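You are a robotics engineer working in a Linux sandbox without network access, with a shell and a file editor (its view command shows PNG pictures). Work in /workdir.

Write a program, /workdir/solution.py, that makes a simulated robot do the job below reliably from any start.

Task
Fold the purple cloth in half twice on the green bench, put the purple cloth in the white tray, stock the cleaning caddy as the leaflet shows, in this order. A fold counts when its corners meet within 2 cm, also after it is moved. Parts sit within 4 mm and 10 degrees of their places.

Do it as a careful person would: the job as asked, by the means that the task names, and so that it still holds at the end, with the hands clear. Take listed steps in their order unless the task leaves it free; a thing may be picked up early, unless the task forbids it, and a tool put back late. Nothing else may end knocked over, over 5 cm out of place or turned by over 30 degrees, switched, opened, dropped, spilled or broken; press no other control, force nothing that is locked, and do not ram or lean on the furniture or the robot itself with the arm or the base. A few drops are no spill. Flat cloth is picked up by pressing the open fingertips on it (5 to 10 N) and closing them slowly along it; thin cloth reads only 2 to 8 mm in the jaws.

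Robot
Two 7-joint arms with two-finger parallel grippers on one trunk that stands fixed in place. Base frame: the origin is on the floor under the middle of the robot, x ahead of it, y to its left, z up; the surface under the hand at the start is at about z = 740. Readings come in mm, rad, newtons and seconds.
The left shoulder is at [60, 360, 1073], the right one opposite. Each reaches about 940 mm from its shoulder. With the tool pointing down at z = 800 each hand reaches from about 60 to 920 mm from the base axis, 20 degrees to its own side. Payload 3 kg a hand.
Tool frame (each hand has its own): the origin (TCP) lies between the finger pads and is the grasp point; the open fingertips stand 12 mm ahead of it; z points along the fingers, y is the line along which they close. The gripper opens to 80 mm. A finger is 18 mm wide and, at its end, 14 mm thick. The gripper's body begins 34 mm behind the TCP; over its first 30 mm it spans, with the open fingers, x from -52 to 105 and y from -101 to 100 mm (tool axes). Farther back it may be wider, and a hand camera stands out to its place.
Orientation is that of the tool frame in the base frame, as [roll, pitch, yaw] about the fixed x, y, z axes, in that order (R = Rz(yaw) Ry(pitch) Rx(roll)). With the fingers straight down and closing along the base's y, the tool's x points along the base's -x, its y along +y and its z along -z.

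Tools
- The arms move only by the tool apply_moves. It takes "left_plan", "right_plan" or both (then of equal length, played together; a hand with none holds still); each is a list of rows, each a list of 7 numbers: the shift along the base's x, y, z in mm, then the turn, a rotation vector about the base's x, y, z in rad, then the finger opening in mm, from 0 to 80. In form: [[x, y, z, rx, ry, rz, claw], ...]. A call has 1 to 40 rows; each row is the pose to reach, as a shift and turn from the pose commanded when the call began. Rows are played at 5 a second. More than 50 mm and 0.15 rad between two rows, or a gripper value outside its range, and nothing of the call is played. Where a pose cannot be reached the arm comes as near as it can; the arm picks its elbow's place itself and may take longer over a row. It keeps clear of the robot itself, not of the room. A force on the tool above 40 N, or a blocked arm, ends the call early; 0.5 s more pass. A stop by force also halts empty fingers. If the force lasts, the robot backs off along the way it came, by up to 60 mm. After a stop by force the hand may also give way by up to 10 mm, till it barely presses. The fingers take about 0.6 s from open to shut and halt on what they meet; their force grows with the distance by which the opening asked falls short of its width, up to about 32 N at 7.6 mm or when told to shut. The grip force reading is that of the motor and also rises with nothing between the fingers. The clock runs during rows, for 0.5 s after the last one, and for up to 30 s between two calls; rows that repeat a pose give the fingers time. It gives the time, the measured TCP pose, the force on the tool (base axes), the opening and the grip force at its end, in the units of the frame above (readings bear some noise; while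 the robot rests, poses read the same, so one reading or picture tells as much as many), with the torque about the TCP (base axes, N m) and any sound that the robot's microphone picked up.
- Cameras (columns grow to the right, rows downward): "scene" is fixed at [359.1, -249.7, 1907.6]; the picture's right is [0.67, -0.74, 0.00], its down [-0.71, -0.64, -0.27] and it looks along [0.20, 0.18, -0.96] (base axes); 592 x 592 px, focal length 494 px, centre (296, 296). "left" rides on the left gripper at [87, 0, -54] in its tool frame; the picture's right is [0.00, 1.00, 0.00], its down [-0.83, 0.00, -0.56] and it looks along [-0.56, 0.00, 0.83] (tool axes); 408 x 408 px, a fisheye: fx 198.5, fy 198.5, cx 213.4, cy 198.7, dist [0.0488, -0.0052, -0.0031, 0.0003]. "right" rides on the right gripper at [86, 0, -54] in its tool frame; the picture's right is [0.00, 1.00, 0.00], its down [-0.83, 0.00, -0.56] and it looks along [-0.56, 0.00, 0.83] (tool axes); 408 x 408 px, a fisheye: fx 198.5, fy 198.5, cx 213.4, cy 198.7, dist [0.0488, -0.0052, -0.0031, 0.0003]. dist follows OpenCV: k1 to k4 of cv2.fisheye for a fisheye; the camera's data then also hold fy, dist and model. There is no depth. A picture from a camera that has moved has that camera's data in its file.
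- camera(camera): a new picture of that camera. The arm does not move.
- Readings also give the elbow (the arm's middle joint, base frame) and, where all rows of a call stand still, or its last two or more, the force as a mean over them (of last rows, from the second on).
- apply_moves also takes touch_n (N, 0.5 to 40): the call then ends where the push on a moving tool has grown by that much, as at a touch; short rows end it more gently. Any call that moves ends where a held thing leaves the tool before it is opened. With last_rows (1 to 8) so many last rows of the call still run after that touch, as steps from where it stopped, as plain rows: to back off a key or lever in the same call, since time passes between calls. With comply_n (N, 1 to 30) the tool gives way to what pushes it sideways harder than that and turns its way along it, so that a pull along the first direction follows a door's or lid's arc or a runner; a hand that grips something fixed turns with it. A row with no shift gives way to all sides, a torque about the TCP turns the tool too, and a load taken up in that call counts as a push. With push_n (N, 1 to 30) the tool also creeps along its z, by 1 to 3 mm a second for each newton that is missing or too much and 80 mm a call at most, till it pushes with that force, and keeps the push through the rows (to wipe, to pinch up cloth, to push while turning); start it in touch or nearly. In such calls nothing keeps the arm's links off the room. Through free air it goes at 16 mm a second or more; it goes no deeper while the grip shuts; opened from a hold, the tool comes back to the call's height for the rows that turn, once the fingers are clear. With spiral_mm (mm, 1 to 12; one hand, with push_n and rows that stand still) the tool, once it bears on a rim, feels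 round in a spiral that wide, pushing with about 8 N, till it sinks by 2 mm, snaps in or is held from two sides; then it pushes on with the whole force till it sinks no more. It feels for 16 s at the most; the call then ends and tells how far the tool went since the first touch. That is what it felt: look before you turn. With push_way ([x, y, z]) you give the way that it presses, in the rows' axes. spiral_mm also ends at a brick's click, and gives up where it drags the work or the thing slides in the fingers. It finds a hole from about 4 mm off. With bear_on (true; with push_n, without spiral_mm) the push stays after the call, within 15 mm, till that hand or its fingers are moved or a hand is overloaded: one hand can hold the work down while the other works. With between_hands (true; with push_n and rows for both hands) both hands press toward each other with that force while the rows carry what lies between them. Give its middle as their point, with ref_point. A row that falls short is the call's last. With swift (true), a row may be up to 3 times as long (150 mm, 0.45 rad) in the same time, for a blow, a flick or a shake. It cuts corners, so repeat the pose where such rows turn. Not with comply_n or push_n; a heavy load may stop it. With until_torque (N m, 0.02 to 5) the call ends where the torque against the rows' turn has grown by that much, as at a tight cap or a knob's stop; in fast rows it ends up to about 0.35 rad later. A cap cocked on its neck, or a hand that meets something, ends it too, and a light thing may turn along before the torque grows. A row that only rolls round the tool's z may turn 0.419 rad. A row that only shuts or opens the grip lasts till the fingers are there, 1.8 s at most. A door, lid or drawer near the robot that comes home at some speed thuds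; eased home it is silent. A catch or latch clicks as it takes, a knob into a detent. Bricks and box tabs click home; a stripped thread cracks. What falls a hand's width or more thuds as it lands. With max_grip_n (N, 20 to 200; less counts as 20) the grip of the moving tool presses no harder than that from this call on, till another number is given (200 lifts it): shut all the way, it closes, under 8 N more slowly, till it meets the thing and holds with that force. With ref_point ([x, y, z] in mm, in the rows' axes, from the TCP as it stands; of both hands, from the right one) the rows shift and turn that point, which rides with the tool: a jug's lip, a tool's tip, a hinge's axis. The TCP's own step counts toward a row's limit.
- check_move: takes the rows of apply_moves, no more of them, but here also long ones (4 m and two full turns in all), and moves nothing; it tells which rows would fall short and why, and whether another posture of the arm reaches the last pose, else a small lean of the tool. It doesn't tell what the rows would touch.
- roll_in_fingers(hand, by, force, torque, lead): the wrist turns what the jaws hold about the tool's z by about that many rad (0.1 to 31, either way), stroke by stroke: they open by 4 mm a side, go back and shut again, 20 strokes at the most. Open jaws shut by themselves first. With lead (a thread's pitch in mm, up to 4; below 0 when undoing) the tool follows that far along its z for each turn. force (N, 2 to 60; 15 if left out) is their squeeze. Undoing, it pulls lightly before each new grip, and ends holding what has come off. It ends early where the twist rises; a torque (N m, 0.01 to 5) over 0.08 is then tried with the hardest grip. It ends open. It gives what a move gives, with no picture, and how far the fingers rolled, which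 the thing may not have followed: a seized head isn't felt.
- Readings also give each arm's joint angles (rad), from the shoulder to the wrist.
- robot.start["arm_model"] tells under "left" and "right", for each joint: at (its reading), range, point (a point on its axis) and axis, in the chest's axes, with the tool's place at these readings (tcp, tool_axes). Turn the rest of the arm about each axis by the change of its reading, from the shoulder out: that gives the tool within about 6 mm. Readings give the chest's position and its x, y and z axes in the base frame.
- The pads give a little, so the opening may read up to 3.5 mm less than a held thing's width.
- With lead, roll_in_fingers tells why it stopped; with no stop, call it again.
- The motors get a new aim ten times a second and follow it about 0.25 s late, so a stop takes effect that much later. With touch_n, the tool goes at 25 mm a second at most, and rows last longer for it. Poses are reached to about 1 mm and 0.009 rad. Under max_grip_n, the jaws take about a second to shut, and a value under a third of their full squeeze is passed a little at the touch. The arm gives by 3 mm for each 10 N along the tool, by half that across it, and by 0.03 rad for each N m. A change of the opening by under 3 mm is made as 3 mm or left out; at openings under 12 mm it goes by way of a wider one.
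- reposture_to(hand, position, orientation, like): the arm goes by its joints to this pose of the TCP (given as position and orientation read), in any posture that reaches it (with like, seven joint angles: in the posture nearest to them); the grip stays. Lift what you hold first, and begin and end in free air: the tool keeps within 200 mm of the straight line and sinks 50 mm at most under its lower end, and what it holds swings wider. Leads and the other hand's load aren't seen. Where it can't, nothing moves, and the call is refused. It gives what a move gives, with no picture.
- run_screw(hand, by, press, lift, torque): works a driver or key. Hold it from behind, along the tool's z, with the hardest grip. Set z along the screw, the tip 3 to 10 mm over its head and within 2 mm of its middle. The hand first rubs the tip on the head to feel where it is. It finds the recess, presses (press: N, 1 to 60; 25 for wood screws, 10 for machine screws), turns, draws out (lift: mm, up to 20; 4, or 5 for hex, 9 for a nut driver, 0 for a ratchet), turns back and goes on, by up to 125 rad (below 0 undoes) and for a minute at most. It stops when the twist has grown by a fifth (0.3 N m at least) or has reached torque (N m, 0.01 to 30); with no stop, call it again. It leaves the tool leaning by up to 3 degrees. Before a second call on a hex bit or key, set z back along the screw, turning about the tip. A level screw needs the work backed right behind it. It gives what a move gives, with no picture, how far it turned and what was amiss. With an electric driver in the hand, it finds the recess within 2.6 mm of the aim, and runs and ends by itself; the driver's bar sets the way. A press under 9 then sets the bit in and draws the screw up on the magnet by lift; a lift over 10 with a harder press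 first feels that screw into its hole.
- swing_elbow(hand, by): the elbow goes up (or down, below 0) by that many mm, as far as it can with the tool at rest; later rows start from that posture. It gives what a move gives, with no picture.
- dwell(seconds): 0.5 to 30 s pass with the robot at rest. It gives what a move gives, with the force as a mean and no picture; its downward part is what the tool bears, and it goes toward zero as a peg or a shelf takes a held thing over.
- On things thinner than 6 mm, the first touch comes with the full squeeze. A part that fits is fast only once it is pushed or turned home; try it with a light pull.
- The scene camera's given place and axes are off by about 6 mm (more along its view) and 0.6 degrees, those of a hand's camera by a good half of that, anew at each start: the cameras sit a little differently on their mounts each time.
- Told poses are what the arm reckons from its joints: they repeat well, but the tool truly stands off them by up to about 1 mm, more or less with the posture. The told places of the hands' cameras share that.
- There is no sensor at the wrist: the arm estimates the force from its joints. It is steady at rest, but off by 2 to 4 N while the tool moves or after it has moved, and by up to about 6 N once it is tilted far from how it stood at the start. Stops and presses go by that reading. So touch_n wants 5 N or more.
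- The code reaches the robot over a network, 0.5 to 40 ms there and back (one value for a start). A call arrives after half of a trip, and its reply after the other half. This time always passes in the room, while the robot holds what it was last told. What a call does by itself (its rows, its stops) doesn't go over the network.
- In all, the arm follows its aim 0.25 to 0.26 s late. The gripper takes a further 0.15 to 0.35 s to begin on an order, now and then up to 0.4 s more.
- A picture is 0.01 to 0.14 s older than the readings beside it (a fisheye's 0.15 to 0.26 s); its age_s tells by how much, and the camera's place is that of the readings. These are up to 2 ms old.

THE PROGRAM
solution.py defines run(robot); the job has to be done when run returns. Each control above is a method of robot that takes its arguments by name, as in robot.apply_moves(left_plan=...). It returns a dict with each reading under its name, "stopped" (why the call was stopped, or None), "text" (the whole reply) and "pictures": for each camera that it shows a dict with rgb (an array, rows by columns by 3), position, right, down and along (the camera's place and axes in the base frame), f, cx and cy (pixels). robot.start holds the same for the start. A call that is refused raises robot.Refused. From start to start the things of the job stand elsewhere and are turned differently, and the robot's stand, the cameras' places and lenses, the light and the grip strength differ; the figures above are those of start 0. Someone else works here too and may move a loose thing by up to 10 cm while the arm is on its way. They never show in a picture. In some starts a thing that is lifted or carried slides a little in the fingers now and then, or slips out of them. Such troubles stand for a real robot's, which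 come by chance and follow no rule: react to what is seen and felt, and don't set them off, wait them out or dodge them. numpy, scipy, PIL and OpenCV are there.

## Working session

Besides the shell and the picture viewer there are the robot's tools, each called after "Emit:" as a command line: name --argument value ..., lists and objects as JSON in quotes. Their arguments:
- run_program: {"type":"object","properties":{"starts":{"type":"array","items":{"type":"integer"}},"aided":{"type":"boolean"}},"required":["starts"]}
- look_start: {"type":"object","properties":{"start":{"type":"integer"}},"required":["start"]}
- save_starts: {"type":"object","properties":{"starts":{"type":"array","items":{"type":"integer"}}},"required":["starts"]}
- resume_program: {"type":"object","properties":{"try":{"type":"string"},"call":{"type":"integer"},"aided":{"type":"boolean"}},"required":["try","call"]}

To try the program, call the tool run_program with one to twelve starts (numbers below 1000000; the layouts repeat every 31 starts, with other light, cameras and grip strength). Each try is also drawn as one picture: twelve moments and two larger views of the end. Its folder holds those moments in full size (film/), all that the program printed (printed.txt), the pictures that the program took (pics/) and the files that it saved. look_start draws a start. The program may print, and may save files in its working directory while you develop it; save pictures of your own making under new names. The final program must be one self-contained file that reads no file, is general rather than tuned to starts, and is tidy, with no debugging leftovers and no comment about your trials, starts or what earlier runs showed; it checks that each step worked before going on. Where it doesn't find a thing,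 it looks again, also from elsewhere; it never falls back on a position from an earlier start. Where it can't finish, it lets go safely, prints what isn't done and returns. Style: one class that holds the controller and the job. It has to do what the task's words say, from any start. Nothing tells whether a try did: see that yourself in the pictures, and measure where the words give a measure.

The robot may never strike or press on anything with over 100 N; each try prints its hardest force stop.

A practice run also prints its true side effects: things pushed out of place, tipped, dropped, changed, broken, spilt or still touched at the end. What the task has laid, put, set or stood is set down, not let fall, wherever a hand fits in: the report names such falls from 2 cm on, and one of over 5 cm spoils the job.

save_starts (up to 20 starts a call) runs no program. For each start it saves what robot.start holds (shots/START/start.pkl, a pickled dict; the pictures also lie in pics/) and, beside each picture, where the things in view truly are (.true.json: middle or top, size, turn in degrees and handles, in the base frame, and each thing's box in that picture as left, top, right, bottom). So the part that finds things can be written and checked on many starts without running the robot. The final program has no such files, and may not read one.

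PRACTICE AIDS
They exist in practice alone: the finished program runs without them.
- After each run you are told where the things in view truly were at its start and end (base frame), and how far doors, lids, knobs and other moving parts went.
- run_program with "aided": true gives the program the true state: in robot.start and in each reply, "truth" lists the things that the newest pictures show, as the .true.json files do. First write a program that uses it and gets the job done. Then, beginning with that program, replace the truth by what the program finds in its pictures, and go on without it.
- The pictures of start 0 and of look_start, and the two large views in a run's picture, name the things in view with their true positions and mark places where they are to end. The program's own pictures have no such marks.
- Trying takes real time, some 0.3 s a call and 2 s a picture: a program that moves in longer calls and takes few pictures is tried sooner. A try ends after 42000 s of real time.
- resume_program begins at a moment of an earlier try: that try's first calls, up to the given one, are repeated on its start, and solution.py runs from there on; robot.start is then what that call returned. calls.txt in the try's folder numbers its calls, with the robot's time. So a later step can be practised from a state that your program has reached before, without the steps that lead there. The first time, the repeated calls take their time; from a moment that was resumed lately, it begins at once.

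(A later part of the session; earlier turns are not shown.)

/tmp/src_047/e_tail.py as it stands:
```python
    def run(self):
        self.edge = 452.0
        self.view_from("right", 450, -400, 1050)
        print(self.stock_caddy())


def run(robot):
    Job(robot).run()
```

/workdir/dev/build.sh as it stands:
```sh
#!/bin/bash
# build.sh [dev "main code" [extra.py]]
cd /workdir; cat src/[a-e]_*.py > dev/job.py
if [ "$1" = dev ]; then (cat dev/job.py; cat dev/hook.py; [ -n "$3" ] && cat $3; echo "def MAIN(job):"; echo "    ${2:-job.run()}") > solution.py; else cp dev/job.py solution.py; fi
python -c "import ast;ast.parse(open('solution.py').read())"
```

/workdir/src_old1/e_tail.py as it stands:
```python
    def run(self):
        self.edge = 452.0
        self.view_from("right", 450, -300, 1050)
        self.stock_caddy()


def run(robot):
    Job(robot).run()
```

```bash
cd /workdir && bash dev/build.sh && wc solution.py && cat src/a_head.py
```

```text
 1201  8133 65613 solution.py
"""Fold the purple cloth twice, lay it in the white tray, then stock the cleaning caddy.

Lengths are in mm and angles in degrees. A hand's "key" is (x, y, z, heading, pitch, lean):
the place of its fingertips, the direction of the line along which they close, how far the
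fingers point along that line, and how far they point toward their camera's side.
A thing's "pose" is (x, y, z, heading, tilt, spin): its own z axis is tilted toward the
heading, and the thing is spun about that axis.
"""

from itertools import product

import cv2
import numpy as np
from scipy.ndimage import map_coordinates
from scipy.spatial import cKDTree
from scipy.spatial.transform import Rotation

BENCH = 740.0
HANDS = ("left", "right")
SIDE = {"left": 1, "right": -1}
UP = np.array([0.0, 0.0, 1.0])
RISE = np.array([0.0, 0.0, 1.0, 0.0, 0.0, 0.0])
FINGERTIP, WRIST = 12.0, 210.0  # ahead of the TCP and behind it
ARM_GIVE = 0.3  # mm for each newton along the tool
SHOULDER = {hand: np.array([60.0, 360.0 * SIDE[hand], 1073.0]) for hand in HANDS}
BENCH_GREEN = np.array([72.0, 108.0, 80.0], np.float32)

# The cloth's side; how far its hem juts over the bench's edge to be gripped, and how far from its corners.
CLOTH, OVERHANG, INSET = 356.0, 20.0, 22.0

# Joint angles near which an arm looks down, and near which it can pitch its fingers to a hem.
UPRIGHT = {"left": (0.0, 0.1, 0.0, 2.0, 0.0, 1.0, 0.0), "right": (0.4, 0.1, 0.0, 2.2, 0.0, 1.0, 0.4)}
AT_HEM = {"left": (-0.6, 0.95, 1.4, 2.2, -1.15, 0.9, -0.2), "right": (0.6, 0.1, 0.0, 2.5, -0.4, 0.8, -0.7)}

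# Hue, half its range and least saturation, in a picture balanced on the bench's green.
HUES = {"green": (133, 27, 0.17), "teal": (180, 16, 0.3), "blue": (220, 17, 0.42),
        "red": (2, 12, 0.5), "orange": (26, 10, 0.55), "yellow": (46, 11, 0.52)}


def lathe(*profile, y=0.0):
    """Points round a convex turned body, from its (height, radius) pairs."""
    heights, radii = np.array(profile, float).T
    levels = np.union1d(heights, np.arange(heights[0], heights[-1], 5))
    turn = np.linspace(0, 2 * np.pi, 32, endpoint=False)
    return np.array([[r * np.cos(a), y + r * np.sin(a), z]
                     for z, r in zip(levels, np.interp(levels, heights, radii)) for a in turn])


def block(xs, ys, zs, pitch=6):
    """Points all through a box."""
    spans = [np.linspace(a, b, int(np.ceil(abs(b - a) / pitch)) + 1) for a, b in (xs, ys, zs)]
    return np.stack(np.meshgrid(*spans), -1).reshape(-1, 3)


def bands(radius, *heights):
    """Points on the side of a turned body that faces along x."""
    return np.array([[radius * np.cos(a), radius * np.sin(a), z] for z in heights for a in (-0.8, 0, 0.8)])


def part(shape, spots, crown, grip, socket, rests, turned=True):
    """A part of the caddy, with its origin moved from its foot up to where it is gripped.

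    shape: its convex pieces. spots: points that show its colours, the most telling first.
    crown: such points that show when it is stocked. socket: its place along the caddy and
    its foot's height there. rests: its tilts and spins on a level top.
    """
    shape = [piece - UP * grip for piece in shape]
    *spots, crown = [(colour, points - UP * grip) for colour, points in (*spots, crown)]
    return dict(shape=shape, points=np.vstack(shape), spots=spots, crown=crown, grip=grip,
                socket=socket, rests=[(0, 0), *rests], turned=turned)


def square(half, z):
    """Points along the sides of a level square, without its corners."""
    return np.array([(*point, z) for a in np.linspace(-0.8, 0.8, 7) * half for b in (-half, half)
                     for point in ((a, b), (b, a))])


TRAY = dict(shape=[np.vstack([square(125, 30), square(121, 0)])], turned=False,
            spots=[("white", square(112, 28)), ("green", square(140, 28))])

CADDY_FLOOR = 8.0
CADDY_SHAPE = [block((-34, 34), (-114, 114), (0, 6)), lathe((6, 22), (34, 22.5), y=86.3),
               lathe((6, 18), (34, 18), y=33.2), lathe((6, 13), (34, 13), y=-12.5),
               lathe((6, 16), (34, 16), y=-52.3), block((-31, 31), (-105, -83.8), (6, 32))]
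CADDY = dict(
    shape=CADDY_SHAPE, points=np.vstack(CADDY_SHAPE), turned=False,
    spots=[("dark", block((-27, -27), (-90, 90), (6, 6), 20)), ("green", block((-44, -44), (-105, 105), (0, 0), 30)),
           *[(colour, block((-30, -18), (end * near, end * far), (6, 6), 6)) for end in (-1, 1)
             for colour, near, far in (("dark", 100, 112), ("green", 117, 129))]])

# The parts in the order of the leaflet.
PARTS = {
    "mister": part(
        [lathe((0, 16.4), (73, 16.4), (78, 15.2), (82, 12.5)), lathe((82, 12.3), (88, 12.3)),
         lathe((88, 10), (96, 10)), lathe((96, 6), (109, 6))],
        [("teal", bands(16, 8, 20)), ("white", bands(16, 40, 56)), ("teal", bands(15, 71, 76))],
        ("teal", bands(15, 71, 76)), grip=77, socket=(86.3, CADDY_FLOOR), rests=[(90, 0)]),
    "cap": part(
        [lathe((0, 13), (26, 13))],
        [("white", np.vstack([bands(8, 9, 17), lathe((21, 6))[::8]])), ("coloured", bands(22, 0)),
         *[("coloured", block((0, 0), (y, y), (8, 18), 10)) for y in (-21, 21)]],
        ("white", lathe((26, 11.5))), grip=27, socket=(86.3, CADDY_FLOOR + 88), rests=[(90, 0), (180, 0)]),
    "blower": part(
        [lathe((0, 12.9), (26, 12.9)), lathe((82, 4.6), (117, 2.2)),
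         lathe((24, 12), (35, 19.6), (44, 22.4), (52, 22.9), (62, 21), (72, 16.2), (81, 9.3))],
        [("red", np.vstack([bands(20, 42, 52, 62), bands(-9, 72), block((0, 0), (-19, 19), (48, 58), 40)])),
         ("red", bands(9, 5, 14))],
        ("red", bands(20, 52, 62)), grip=97, socket=(33.2, CADDY_FLOOR), rests=[(79, 0), (108, 0)]),
    "brush": part(
        [lathe((0, 7.7), (62, 7.7)), lathe((62, 6.6), (76, 6.6)),
         lathe((76, 7.2), (93, 9.8), (100, 8.7), (104, 5))],
        [("yellow", bands(6.5, 6, 20, 36, 52)), ("dark", bands(6, 86, 97))],
        ("yellow", bands(6.5, 54, 59)), grip=72, socket=(-12.5, CADDY_FLOOR), rests=[(89, 0)]),
    "swab tube": part(
        [lathe((0, 10.7), (70, 10.7)), lathe((70, 11.4), (81, 11.4), (82, 10.4))],
        [("blue", bands(10, 5, 14, 23)), ("white", bands(10, 38, 52, 76))],
        ("white", lathe((82, 8))), grip=66, socket=(-52.3, CADDY_FLOOR), rests=[(90, 0)]),
    "squeegee": part(
        [block((-6, 6), (-26, 26), (0, 52)), block((-2, 2), (-24, 24), (52, 62))],
        [("orange", block((-4, 4), (-22, 22), (4, 40), 15)), ("rather dark", block((0, 0), (-18, 18), (59, 59)))],
        ("orange", block((0, 0), (-20, 20), (42, 42))), grip=46, socket=(-94.4, CADDY_FLOOR),
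        rests=[(90, 0), (90, 90)], turned=False),
}
CAP_MIDDLE = UP[None] * (13 - PARTS["cap"]["grip"])

# The gripper in its tool frame: body, camera, stalk, plug, wrist and forearm; then a finger.
GRIPPER = np.vstack([block((-22, 22), (-101, 101), (-35, -43), 8), block((-22, 22), (-101, 101), (-55, -105), 15),
                     block((76, 113), (-17, 17), (-47, -85), 9), block((25, 80), (-6, 6), (-68, -100), 9),
                     block((-53, -27), (-19, 19), (-44, -86), 9), block((-46, 46), (-46, 46), (-105, -190), 19),
                     block((-90, 90), (-90, 90), (-200, -300), 30)])
FINGER = np.vstack([block((-10, 10), (0, 14), (12, -8), 5), block((-11, 11), (8, 27), (-14, -35), 7)])


def axes(heading):
    """The level unit vectors along a heading and to its left."""
    c, s = np.cos(np.radians(heading)), np.sin(np.radians(heading))
    return np.array([c, s, 0.0]), np.array([-s, c, 0.0])


def heading_of(vector):
    return np.degrees(np.arctan2(vector[1], vector[0]))


def tool_pose(hand, key):
    """The TCP and the tool's axes for a key."""
    side = SIDE[hand]
    turn = Rotation.from_euler("ZYX", [key[3], -key[4], side * key[5]], degrees=True).as_matrix()
    frame = turn @ np.array([[0, side, 0], [side, 0, 0], [0, 0, -1.0]])
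    return np.array(key[:3], float) - FINGERTIP * frame[:, 2], frame


def frames(poses):
    return Rotation.from_euler("ZYZ", np.asarray(poses, float)[..., 3:], degrees=True).as_matrix()


def placed(points, poses):
    """The points of a thing at a pose, or at each of many."""
    return points @ frames(poses).swapaxes(-1, -2) + np.asarray(poses, float)[..., None, :3]


def resting(thing, x, y, heading, tilt=0, spin=0):
    """The pose of a thing that rests on the bench."""
    pose = np.array([x, y, 0, heading, tilt, spin], float)
    return pose + RISE * (BENCH - placed(thing["points"], pose)[:, 2].min())


def project(view, points):
    """Where points show in a hand camera's fisheye picture."""
    rays = np.asarray(points, float) - view["position"]
    x, y, z = rays @ view["right"], rays @ view["down"], rays @ view["along"]
    radius = np.hypot(x, y) + 1e-9
    angle = np.minimum(np.arctan2(radius, z), 1.6)
    scale = angle * np.polyval([*view["dist"][::-1], 1], angle * angle) / radius
    return np.stack([view["cx"] + view["f"] * scale * x, view["cy"] + view["fy"] * scale * y], -1)


def sample(image, pixels):
    """An image's values at any pixels, 0 outside it."""
    if image.ndim == 3:
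        return np.stack([sample(image[..., k], pixels) for k in range(3)], -1)
    return map_coordinates(image, pixels.reshape(-1, 2).T[::-1], order=1).reshape(pixels.shape[:-1])


def colour_maps(rgb):
    """The picture balanced on the bench's green, and how well each pixel fits each colour."""
    def ramp(value, middle, width):
        return np.clip((value - middle) / width + 0.5, 0, 1)

    image = cv2.GaussianBlur(rgb.astype(np.float32), (0, 0), 0.6)
    hue, saturation, value = cv2.split(cv2.cvtColor(image, cv2.COLOR_RGB2HSV))
    bench = (hue > 100) & (hue < 175) & (saturation > 0.22) & (value > 25)
    if bench.sum() > 500:
        image = image * BENCH_GREEN / np.median(image[bench], axis=0)
    hue, saturation, value = cv2.split(cv2.cvtColor(image, cv2.COLOR_RGB2HSV))
    maps = {name: ramp(half, np.abs((hue - middle + 180) % 360 - 180), 6) * ramp(saturation, least, 0.1)
            * ramp(value, 18, 10) for name, (middle, half, least) in HUES.items()}
    red, green, blue = cv2.split(image)
    maps["purple"] = ramp(np.minimum(blue - green, 2 * (red - green)) / (red + green + blue + 30), 0.045, 0.05)
    maps["white"] = ramp(0.19, saturation, 0.08) * ramp(value, 70, 20)
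    maps["coloured"], maps["not green"] = 1 - maps["white"], 1 - maps["green"]
    maps["dark"] = ramp(0.2, saturation * value / (value + 15), 0.08) * ramp(90, value, 20) * ramp(value, 6, 4)
    maps["rather dark"] = 0.4 + 0.6 * maps["dark"]
    return dict(maps, image=image)


def plan_view(views, colour, xs, ys, z=BENCH):
    """How much of a colour each view shows on a level grid: rows by x, columns by y."""
    grid = np.stack(np.meshgrid(xs, ys, [z], indexing="ij"), -1)[:, :, 0]
    return np.array([sample(view[colour], project(view, grid)) for view in views])


def search(score, centre, spans, count=300, rounds=8):
    """The best-scoring values, and their score, in a box round a centre that narrows in each round."""
    centre, spans = np.array(centre, float), np.array(spans, float)
    scatter = np.random.default_rng(0).uniform(-1, 1, (rounds, count, len(spans)))
    scatter[:, 0] = 0
    for offsets in scatter:
        trials = centre + offsets * spans
        values = score(trials)
        centre, spans = trials[np.argmax(values)], spans * 0.58
    return centre, values.max()


def outline_of(view, points):
    return cv2.convexHull(project(view, points).astype(np.float32), returnPoints=False)[:, 0]


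def silhouette(view, shape, pose):
    """Points of a shape on its outline in a picture, and the outline's outward normals."""
    rings = []
    for piece in shape:
        hull = piece[outline_of(view, placed(piece, pose))]
        points = np.array([a + (b - a) * (k + 0.5) / n for a, b in zip(hull, np.roll(hull, -1, 0))
                           for n in [max(1, int(np.linalg.norm(b - a) / 3))] for k in range(n)])
        rings.append((points, project(view, placed(points, pose)).astype(np.float32)))
    kept = []
    for points, pixels in rings:
        tangents = np.roll(pixels, -1, 0) - np.roll(pixels, 1, 0)
        normals = tangents[:, ::-1] * [1, -1] / (np.linalg.norm(tangents, axis=1)[:, None] + 1e-9)
        kept += [(point, normal) for point, normal, pixel in zip(points, normals, pixels + normals)
                 if all(cv2.pointPolygonTest(other, tuple(pixel), False) < 0
                        for _, other in rings if other is not pixels)]
    return [np.array(column) for column in zip(*kept)]


def colour_fit(views, thing, poses):
    """For each pose, how well the views show the thing's colours there, from 0 to 1."""
    poses, total = np.array(poses, float, ndmin=2), 0
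    for view in views:
        if thing["turned"]:
            poses[:, 5] = 0
            poses[:, 5] = heading_of(np.einsum("nij,ni->jn", frames(poses), view["position"] - poses[:, :3]))
        total = total + np.prod([sample(view[colour], project(view, placed(spots, poses))).mean(1)
                                 for colour, spots in thing["spots"]], axis=0)
    return total / len(views)


def edge_fit(views, thing, pose, spans):
    """The pose near a guess at which the thing's outline lies best on the views' edges, and how well."""
    outlines = [silhouette(view, thing["shape"], pose) for view in views]

    def score(poses):
        total = 0
        for view, (points, normals) in zip(views, outlines):
            pixels = project(view, placed(points, poses))
            step = sample(view["image"], pixels + normals) - sample(view["image"], pixels - normals)
            contrast = np.linalg.norm(step, axis=-1)
            total = total + (contrast / (contrast + 30)).mean(1)
        return total / len(views)

    return search(score, pose, spans)


def hem_fit(views, hem):
    """The end of a cloth that lies flat, near a guess: x and y of its middle, heading into the cloth, width."""
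    outline = np.array([(0, a, 1, 0) for a in np.linspace(-0.48, 0.48, 16)]
                       + [(b, a, 0, -2 * a) for a in (-0.5, 0.5) for b in np.linspace(4, 60, 8)])
    margins = np.array([1, 2.5, 5, 9, 15])[:, None, None, None]

    def score(hems):
        along, across = [np.array(vectors)[:, None] for vectors in zip(*map(axes, hems[:, 2]))]
        middles = np.column_stack([hems[:, :2], np.full(len(hems), BENCH + 1)])[:, None]
        points = middles + outline[:, :1] * along + outline[:, 1:2] * hems[:, 3, None, None] * across
        inward = margins * (outline[:, 2:3] * along + outline[:, 3:] * across)
        nearness = np.array([np.linalg.norm(points - view["position"], axis=-1) ** -4 for view in views])
        return sum(sign * (weight * sample(view["purple"], project(view, points + sign * inward))).mean((0, 2))
                   for view, weight in zip(views, nearness / nearness.mean(0)) for sign in (1, -1))

    return search(score, hem, (25, 25, 7, 14), 200, 10)
```

```bash
cd /workdir && cat src/b_core.py src/e_tail.py
```

```text
class Job:
    """The controller of both arms, and the job that they do."""

    def __init__(self, robot):
        self.robot = robot
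        self.reading = robot.start
        self.key = {hand: np.array([*self.fingertips(hand), 90.0 * SIDE[hand], 0, 0]) for hand in HANDS}
        self.gap = {hand: 80.0 for hand in HANDS}
        self.mount, self.aim = {}, dict.fromkeys(HANDS, np.eye(3))
        self.edge = self.leaflet = self.tray = self.caddy = self.clutter = None
        self.parts, self.stocked, self.seated, self.missed, self.clicked = {}, set(), set(), [], False

    # Motion

    def measured(self, hand):
        turn = Rotation.from_euler("xyz", self.reading[f"{hand}_orientation"]).as_matrix()
        return np.array(self.reading[f"{hand}_position"], float), turn

    def fingertips(self, hand):
        position, frame = self.measured(hand)
        return position + FINGERTIP * frame[:, 2]

    def jaws(self, hand):
        return self.reading[f"{hand}_finger_gap"]

    def row(self, hand, key):
        (position, frame), (now, facing) = tool_pose(hand, key), self.measured(hand)
        turn = Rotation.from_matrix(frame @ facing.T).as_rotvec()
        return [float(value) for value in (*(position - now), *turn, self.gap[hand])]

    @staticmethod
    def steps(paths, stride, turn):
        """Keys in even steps along paths of equal length, indexed by step and path."""
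        keys = np.array(paths, float).swapaxes(0, 1)
        steps = []
        for a, b in zip(keys, keys[1:]):
            count = max(np.linalg.norm((b - a)[:, :3], axis=1).max() / stride,
                        np.abs(b - a)[:, 3:].sum(1).max() / turn)
            steps += list(np.linspace(a, b, int(np.ceil(count - 0.01)) + 1)[1:])
        return np.array(steps or keys[-1:])

    def move(self, paths, stride=35.0, turn=6.5, hold=0, may_stop=False, **options):
        """Play the hands' paths of keys together. Tells whether they ran to their end."""
        steps = self.steps([[self.key[hand], *path] for hand, path in paths.items()], stride, turn)
        steps = np.concatenate([steps] + [steps[-1:]] * hold)
        for first in range(0, len(steps), 40):
            batch = dict(zip(paths, steps[first:first + 40].swapaxes(0, 1)))
            plans = {f"{hand}_plan": [self.row(hand, key) for key in keys] for hand, keys in batch.items()}
            self.reading = self.robot.apply_moves(**plans, **options)
            text = self.reading["text"]
            self.clicked |= "snap" in text
            trouble = self.reading["stopped"] or ("out of reach" in text and "a pose was out of reach")
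            for hand, keys in batch.items():
                misses = [np.linalg.norm(np.multiply(self.row(hand, key)[:6], [1, 1, 1, 100, 100, 100]))
                          for key in keys]
                self.key[hand] = np.array([*self.fingertips(hand), *keys[np.argmin(misses) if trouble else -1, 3:]])
            if trouble and not may_stop:
                raise RuntimeError(f"a move ended early: {trouble}")
            if trouble:
                return False
        return True

    def shift(self, hands, shift, **options):
        return self.move({hand: [self.key[hand] + [*shift, 0, 0, 0]] for hand in hands}, **options)

    @staticmethod
    def ends(bar, span):
        """The hands' keys at the ends of a level bar: x, y, z, heading, both pitches and both leans."""
        return {hand: (*(bar[:3] + SIDE[hand] * span / 2 * axes(bar[3])[1]), bar[3], bar[4 + i], bar[6 + i])
                for i, hand in enumerate(HANDS)}

    def sweep(self, bars, span, **options):
        """Move both hands as one, from bar to bar."""
        keys = [self.ends(bar, span) for bar in (bars[0], *self.steps([bars], options.get("stride", 20), 8)[:, 0])]
        return self.move({hand: [pair[hand] for pair in keys] for hand in HANDS}, **options)

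    def rise(self, hands, height, **options):
        """Bring the fingertips straight up, unless they are that high above the bench already."""
        if min(self.key[hand][2] for hand in hands) < BENCH + height - 2:
            self.move({hand: [self.key[hand] + RISE * max(0, BENCH + height - self.key[hand][2])]
                       for hand in hands}, **{"stride": 20, **options})

    def settle(self, hand, key):
        """Go to a key and take out what the arm misses it by."""
        for _ in range(2):
            if np.abs(key - self.key[hand]).max() > 0.4:
                self.move({hand: [key]}, stride=15, hold=1)

    def set_jaws(self, hands, gap, **options):
        for hand in hands:
            self.gap[hand] = float(np.clip(gap, 0, 80))
        self.shift(hands, (0, 0, 0), hold=2, may_stop=True, **options)

    def let_go(self):
        """Lower what the hands still hold till it rests, open them and lift them clear."""
        holding = [hand for hand in HANDS if self.gap[hand] == 0 and self.jaws(hand) > 0.8]
        if holding:
            drop = min(self.key[hand][2] for hand in holding) - BENCH - 20
            self.shift(holding, -UP * max(drop, 0), stride=10, touch_n=6, may_stop=True)
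            self.set_jaws(holding, max(map(self.jaws, holding)) + 25)
        self.rise(HANDS, 150, may_stop=True)

    def in_reach(self, hand, path):
        rows = [self.row(hand, key) for key in self.steps([[self.key[hand], *path]], 150, 45)[:, 0]]
        try:
            return "every row is in reach" in self.robot.check_move(**{f"{hand}_plan": rows})["text"]
        except self.robot.Refused:
            return False

    def reposture(self, hand, key, like):
        position, frame = tool_pose(hand, key)
        orientation = Rotation.from_matrix(frame).as_euler("xyz")
        self.reading = self.robot.reposture_to(hand=hand, position=position.tolist(),
                                               orientation=orientation.tolist(), like=list(like))
        self.key[hand] = np.array([*self.fingertips(hand), *key[3:]])
        if self.reading["stopped"]:
            raise RuntimeError(f"a change of posture ended early: {self.reading['stopped']}")

    # Cameras

    def look(self, hand):
        """A new picture from a hand's camera, with its place corrected and its colour maps."""
        picture = self.robot.camera(camera=hand)["pictures"][hand]
        view = {name: np.array(picture[name], float)
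                for name in ("position", "right", "down", "along", "f", "fy", "cx", "cy", "dist")}
        view.update(colour_maps(picture["rgb"]))
        if hand not in self.mount:
            self.mount[hand] = self.mount_error(hand, view)
        tcp, frame = self.measured(hand)
        turn = frame @ self.aim[hand] @ frame.T
        view.update({name: turn @ view[name] for name in ("right", "down", "along")})
        return dict(view, position=tcp + turn @ (view["position"] + frame @ self.mount[hand] - tcp))

    def mount_error(self, hand, view):
        """How far a camera sits off its told place, from the edges of the open finger pads."""
        lines = [((49.2, -3), (49.2, 8), (1, 0)), ((40.5, 9.9), (47.5, 9.9), (0, 1)),
                 ((47, -7), (41, -12.5), (0.68, -0.73))]
        points = np.array([[9, side * y, z] for side in (1, -1) for a, b, _ in lines
                           for y, z in np.linspace(a, b, 7)])
        normals = np.array([[0, side * y, z] for side in (1, -1) for *_, (y, z) in lines for _ in range(7)])
        frame = self.measured(hand)[1]
        tcp = view["position"] - frame @ [86.5, 0, -53.7]

        def score(errors, grey, width):
            outer, inner = [sample(grey, project(view, tcp + (points + s * normals - errors[:, None]) @ frame.T))
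                            for s in (width, -width)]
            return (outer - inner).mean(1)

        grey = view["image"].mean(2)
        rough, _ = search(lambda errors: score(errors, np.log(grey + 15), 2.0), (0, 0, 0), (13, 9, 13), 7000, 1)
        return search(lambda errors: score(errors, grey, 0.7), rough, (2.5, 2.5, 2.5))[0]

    def view_from(self, hand, x, y, z, rise=150):
        """Look ahead and down from above the things on the bench."""
        reach = np.array([x, y]) - SHOULDER[hand][:2]
        x, y = SHOULDER[hand][:2] + reach * min(1, 760 / np.linalg.norm(reach))
        self.rise([hand], rise)
        key = np.array([x, y, z, 90 * SIDE[hand], 0, 0])
        if not self.move({hand: [key]}, stride=45, turn=8, hold=1, may_stop=True):
            self.rise([hand], 270, may_stop=True)
            self.reposture(hand, key + RISE * (BENCH + 270 - z), UPRIGHT[hand])
            self.move({hand: [key]}, hold=1)
        return self.look(hand)

    def run(self):
        steps = {"folding the cloth and putting it in the tray": self.put_cloth_away,
                 "stocking the caddy": self.stock_caddy}
        for number, step in enumerate(steps.values()):
            try:
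                step()
            except (RuntimeError, self.robot.Refused) as trouble:
                self.let_go()
                print(f"Not done: {' and '.join(list(steps)[number:])}, as {trouble}.")
                return
        print("The folded cloth lies in the tray and the caddy is stocked.")


def run(robot):
    Job(robot).run()
```

```bash
cd /workdir && cat src/c_cloth.py
```

```text
    # Finding the cloth and the tray

    def find_edge(self, view):
        """The x of the bench's front edge, where its green begins."""
        xs, ys = np.arange(300, 600, 0.5), view["position"][1] + np.arange(-350, 350, 5)
        green = plan_view([view], "green", xs, ys)[0]
        return xs[np.argmax((green[8:] - green[:-8]).sum(1)) + 4]

    def find_tray(self, views):
        poses = [(x, y, BENCH, heading, 0, 0) for x in np.arange(self.edge + 110, self.edge + 480, 12)
                 for y in range(-700, 100, 12) for heading in range(-45, 45, 9)]
        rough = poses[np.argmax(colour_fit(views, TRAY, poses))]
        pose, fit = search(lambda trials: colour_fit(views, TRAY, trials), rough, (12, 12, 0, 8, 0, 0))
        for span in (10, 3):
            pose = edge_fit(views, TRAY, pose, (span, span, 0, span / 2, 0, 0))[0]
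        return pose if fit > 0.35 else None

    def find_cloth(self, view):
        """The cloth's near hem and its length from there, or None if it doesn't lie as a rectangle."""
        xs, ys = np.arange(self.edge - 60, self.edge + 600, 2), np.arange(-750, 450, 2)
        purple = cv2.morphologyEx((plan_view([view], "purple", xs, ys)[0] > 0.5).astype(np.uint8),
                                  cv2.MORPH_OPEN, np.ones((9, 9)))
        patch = max(cv2.findContours(purple, cv2.RETR_EXTERNAL, cv2.CHAIN_APPROX_SIMPLE)[0],
                    key=cv2.contourArea, default=None)
        if patch is None or cv2.contourArea(patch) < 0.85 * np.prod(cv2.minAreaRect(patch)[1]):
            return None
        corners = cv2.boxPoints(cv2.minAreaRect(patch))[:, ::-1] * 2 + [xs[0], ys[0]]
        middles = (corners + np.roll(corners, 1, 0)) / 2
        near = int(np.argmin(middles[:, 0]))
        heading, width = heading_of(middles[near - 2] - middles[near]), np.linalg.norm(corners[near] - corners[near - 1])
        hem = hem_fit([view], (*middles[near], heading, width))[0]
        far = hem_fit([view], (*middles[near - 2], heading + 180, width))[0]
        return hem, np.linalg.norm(far[:2] - hem[:2])

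    def see_cloth(self, y):
        """Find the bench's edge, the tray and the cloth, from more places as long as one is missing."""
        self.set_jaws(HANDS, 80)
        self.rise(HANDS, 150)
        self.move({"left": [(480, 330, 1000, 90, 0, 0)]}, stride=45, turn=8)
        for x, side, z in ((600, 0, 1040), (700, -120, 1080), (560, 120, 1080)):
            view = self.view_from("right", x, max(y + side, -330), z)
            self.edge = self.edge or self.find_edge(view)
            self.tray, cloth = self.find_tray([view]), self.find_cloth(view)
            if self.tray is not None and cloth:
                return cloth
        raise RuntimeError("the tray can't be found" if cloth else "the cloth doesn't lie flat")

    # Folding the cloth

    def slide(self, hem, goal, height=8):
        """Press the right fingertips on the cloth and bring its hem to a place and heading."""
        start, end = [np.array([*(np.append(place[:2], BENCH + height) + 60 * axes(place[2])[0]), place[2] - 90, 0, 0])
                      for place in (hem, goal)]
        self.move({"right": [start + RISE * 40]})
        self.move({"right": [start]}, stride=16)
        self.move({"right": [start]}, hold=9, push_n=6)
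        end[2] = self.key["right"][2]
        self.move({"right": [end]}, stride=7, turn=1.5, hold=1, push_n=6)
        self.shift(["right"], UP * 30, stride=10)

    def bring_to_edge(self, hem):
        """Slide the cloth till its hem juts over the bench's edge. As it droops there, it is squared up before."""
        y = hem[1] + (hem[3] / 2 * axes(hem[2])[0])[1]
        for _ in range(5):
            view = self.view_from("right", hem[0] + 90, hem[1], BENCH + 70 + hem[3] / 4, rise=0)
            hem, fit = hem_fit([view], hem)
            if fit < 0.4:
                raise RuntimeError("the cloth isn't where it was")
            self.edge = self.find_edge(view)
            ready = abs(hem[2]) < 3 and 3 + abs(np.radians(hem[2])) * hem[3] / 2 < hem[0] - self.edge < 60
            goal = np.array([self.edge + (-OVERHANG if ready else 18), y, 0, hem[3]])
            self.slide(hem, goal)
            if ready:
                return goal
            hem = goal
        raise RuntimeError("the cloth doesn't slide to the bench's edge")

    def hem_path(self, y, leans):
        """Bars that bring the open fingers round the jutting hem, clear of the bench."""
        return [(self.edge + x, y, BENCH + z, 0, pitch, pitch, *np.multiply(leans, 1 + (pitch < 60) / 3))
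                for x, z, pitch in ((20, 160, 0), (-9, 90, 30), (-21, 50, 60), (-21, 5, 60), (-4, 2, 60))]

    def grip_hem(self, hem, leans):
        """Take the jutting hem by its faces, near both corners, and lift the cloth till it hangs free."""
        span = hem[3] - 2 * INSET
        over = self.hem_path(hem[1], leans)[0]
        for (hand, key), lean in reversed(list(zip(self.ends(over, span).items(), leans))):
            self.reposture(hand, key, AT_HEM[hand] if lean else UPRIGHT[hand])
        seen, fit = hem_fit([self.look(hand) for hand in HANDS], hem)
        if fit < 0.5 or np.abs(seen - hem)[:2].max() > 15:
            raise RuntimeError("the cloth isn't where it was")
        path = self.hem_path(seen[1], leans)
        self.gap = dict.fromkeys(HANDS, 58.0)
        self.sweep(path, span, hold=1)
        self.set_jaws(HANDS, 0)
        if min(map(self.jaws, HANDS)) < 0.8:
            self.set_jaws(HANDS, 58)
            self.sweep(path[::-1], span)
            raise RuntimeError("the fingers missed the cloth")
        depth = np.mean([self.key[hand][0] for hand in HANDS]) - hem[0]
        lift = [(self.edge + x, seen[1], BENCH + z, 0, pitch, pitch, *leans)
                for x, z, pitch in ((-4, 60, 52), (3, 170, 30), (33, 310, 5), (53, 366, 0))]
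        self.sweep([path[-1], *lift], span)
        return np.array(lift[-1]), span, depth

    def find_tail(self, guess):
        """Where the end of the held cloth lies on the bench, and whether it lies flat there."""
        if min(map(self.jaws, HANDS)) < 0.8:
            raise RuntimeError("the cloth left the fingers")
        seen, fit = hem_fit([self.look(hand) for hand in HANDS], guess)
        return (seen if fit > 0.55 else guess), fit > 1.25 and abs(seen[3] - guess[3]) < 7

    def fold(self, hem):
        """Lift the cloth by its hem, draw its other end out on the bench and bring the hem over onto that.

        The open cloth is turned in the air, so that an end of its folded strip will face the robot.
        That strip is too stiff to be lowered on its end, and is drawn up over the bench's edge.
        Steps are (distance from the tail, height, both pitches, both leans).
        """
        if hem[3] > 0.75 * CLOTH:
            clear = placed(TRAY["shape"][0], self.tray)[:, 1].max() + CLOTH / 2 + 15
            goal, turn, leans = np.array([self.edge + CLOTH / 2 - 9, max(clear, -30), -90, hem[3]]), 180, (0, 15)
            draw = [(along, z, pitch, 0, *leans) for along, z, pitch in
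                    ((-20, 364, -30), (-20, 334, -30), (45, 314, -30), (110, 273, -33), (195, 205, -40),
                     (246, 170, -40), (185, 150, -40))]
            over, height = [(115, 105, -30, 0, *leans), (60, 52, -20, -5, *leans)], 10
        else:
            goal, turn, leans = np.array([self.edge + 18, hem[1], 0, hem[3]]), 0, (-18, 15)
            draw = [(along, z, 0, 0, *np.subtract(leans, spread)) for along, z, spread in
                    ((-72, 375, 0), (-72, 300, 0), (-7, 300, 0), (53, 270, 0), (133, 200, 3), (271, 140, 4),
                     (170, 143, 2))]
            over, height = [(115, 105, 3, 3, *leans), (60, 52, 18, 18, *leans)], 14

        def bars(tail, steps):
            return [(*(np.append(tail[:2], BENCH + z) + along * axes(tail[2])[0]), tail[2] + turn, *angles)
                    for along, z, *angles in steps]

        last, span, depth = self.grip_hem(hem, leans)
        for tries_left in (2, 1, 0):
            self.sweep([last, *bars(goal, draw)], span, stride=15, hold=2)
            tail, _ = self.find_tail(goal)
            self.sweep(bars(goal, draw[-1:]) + bars(tail, over), span, stride=12, hold=1)
            last = bars(tail, over)[-1]
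            tail, flat = self.find_tail([*tail[:3], hem[3]])
            if flat or not tries_left:
                break
            self.sweep([last, *bars(goal, [over[0], (90, 250, *draw[0][2:]), (30, 370, *draw[0][2:])])], span)
            last = bars(goal, [(30, 370, *draw[0][2:])])[0]
        down = [(depth + gap, height + gap, *over[-1][2:]) for gap in (6, 0)]
        self.sweep([last, *bars(tail, down)], span, stride=10)
        self.gap = dict.fromkeys(HANDS, 30.0)
        self.shift(HANDS, UP * 5, hold=3)
        self.shift(HANDS, UP * 70, stride=15)
        return tail

    def carry(self, hem):
        """Take the folded cloth by its hem and draw it over the tray's floor till it lies there."""
        offset = hem[3] / 2 - 65
        path = [self.ends(bar, 0)["right"] for bar in self.hem_path(hem[1] + offset, (0, 15))]
        self.reposture("right", path[0], AT_HEM["right"])
        self.gap["right"] = 64
        self.move({"right": path}, stride=20, hold=1)
        self.set_jaws(["right"], 0)
        if self.jaws("right") < 3:
            self.set_jaws(["right"], 64)
            self.move({"right": path[::-1]}, stride=20)
            raise RuntimeError("the fingers missed the cloth")
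        y = path[0][1]
        self.move({"right": [(self.edge + x, y, BENCH + z, 0, pitch, lean)
                             for x, z, pitch, lean in ((1, 60, 55, 15), (31, 160, 30, 20), (71, 250, 20, 15))]}, stride=15)
        along, across = axes(self.tray[3])
        path = [(*(self.tray[:3] + a * along + (offset - b) * across + z * UP), self.tray[3], 20, 15)
                for a, b, z in ((150, 40, 250), (150, 40, 182), (98, 32, 177), (29, 22, 120), (-31, 14, 60),
                                (-53, 9, 35), (-63, 8, 17))]
        self.move({"right": path[:2]}, stride=25)
        self.move({"right": path[2:]}, stride=10)
        self.gap["right"] = 20
        self.shift(["right"], UP * 3, hold=3)
        self.shift(["right"], UP * 100, stride=15)

    def put_cloth_away(self):
        """Fold the cloth twice and lay it in the tray, each step by how the cloth is seen to lie."""
        y = -150
        for _ in range(7):
            hem, length = self.see_cloth(y)
            middle = np.append(hem[:2], BENCH) + length / 2 * axes(hem[2])[0]
            y, off_tray = middle[1], np.abs(np.dot(axes(self.tray[3]), self.tray[:3] - middle)).max()
            if off_tray < 25:
                return
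            if off_tray > 125 and any(CLOTH / 2 + 12 < side < CLOTH - 25 for side in (hem[3], length)):
                raise RuntimeError("the cloth's corners don't meet")
            try:
                if off_tray < 125:
                    self.slide(hem, hem + [*(self.tray[:2] - middle[:2]), 0, 0], height=25)
                elif length > 0.75 * CLOTH:
                    self.fold(self.bring_to_edge(hem))
                else:
                    self.carry(self.bring_to_edge(hem))
                    y = self.tray[1]
            except RuntimeError as trouble:
                print(f"Looking again, as {trouble}.")
                self.let_go()
        raise RuntimeError("the cloth doesn't come to lie in the tray")
```

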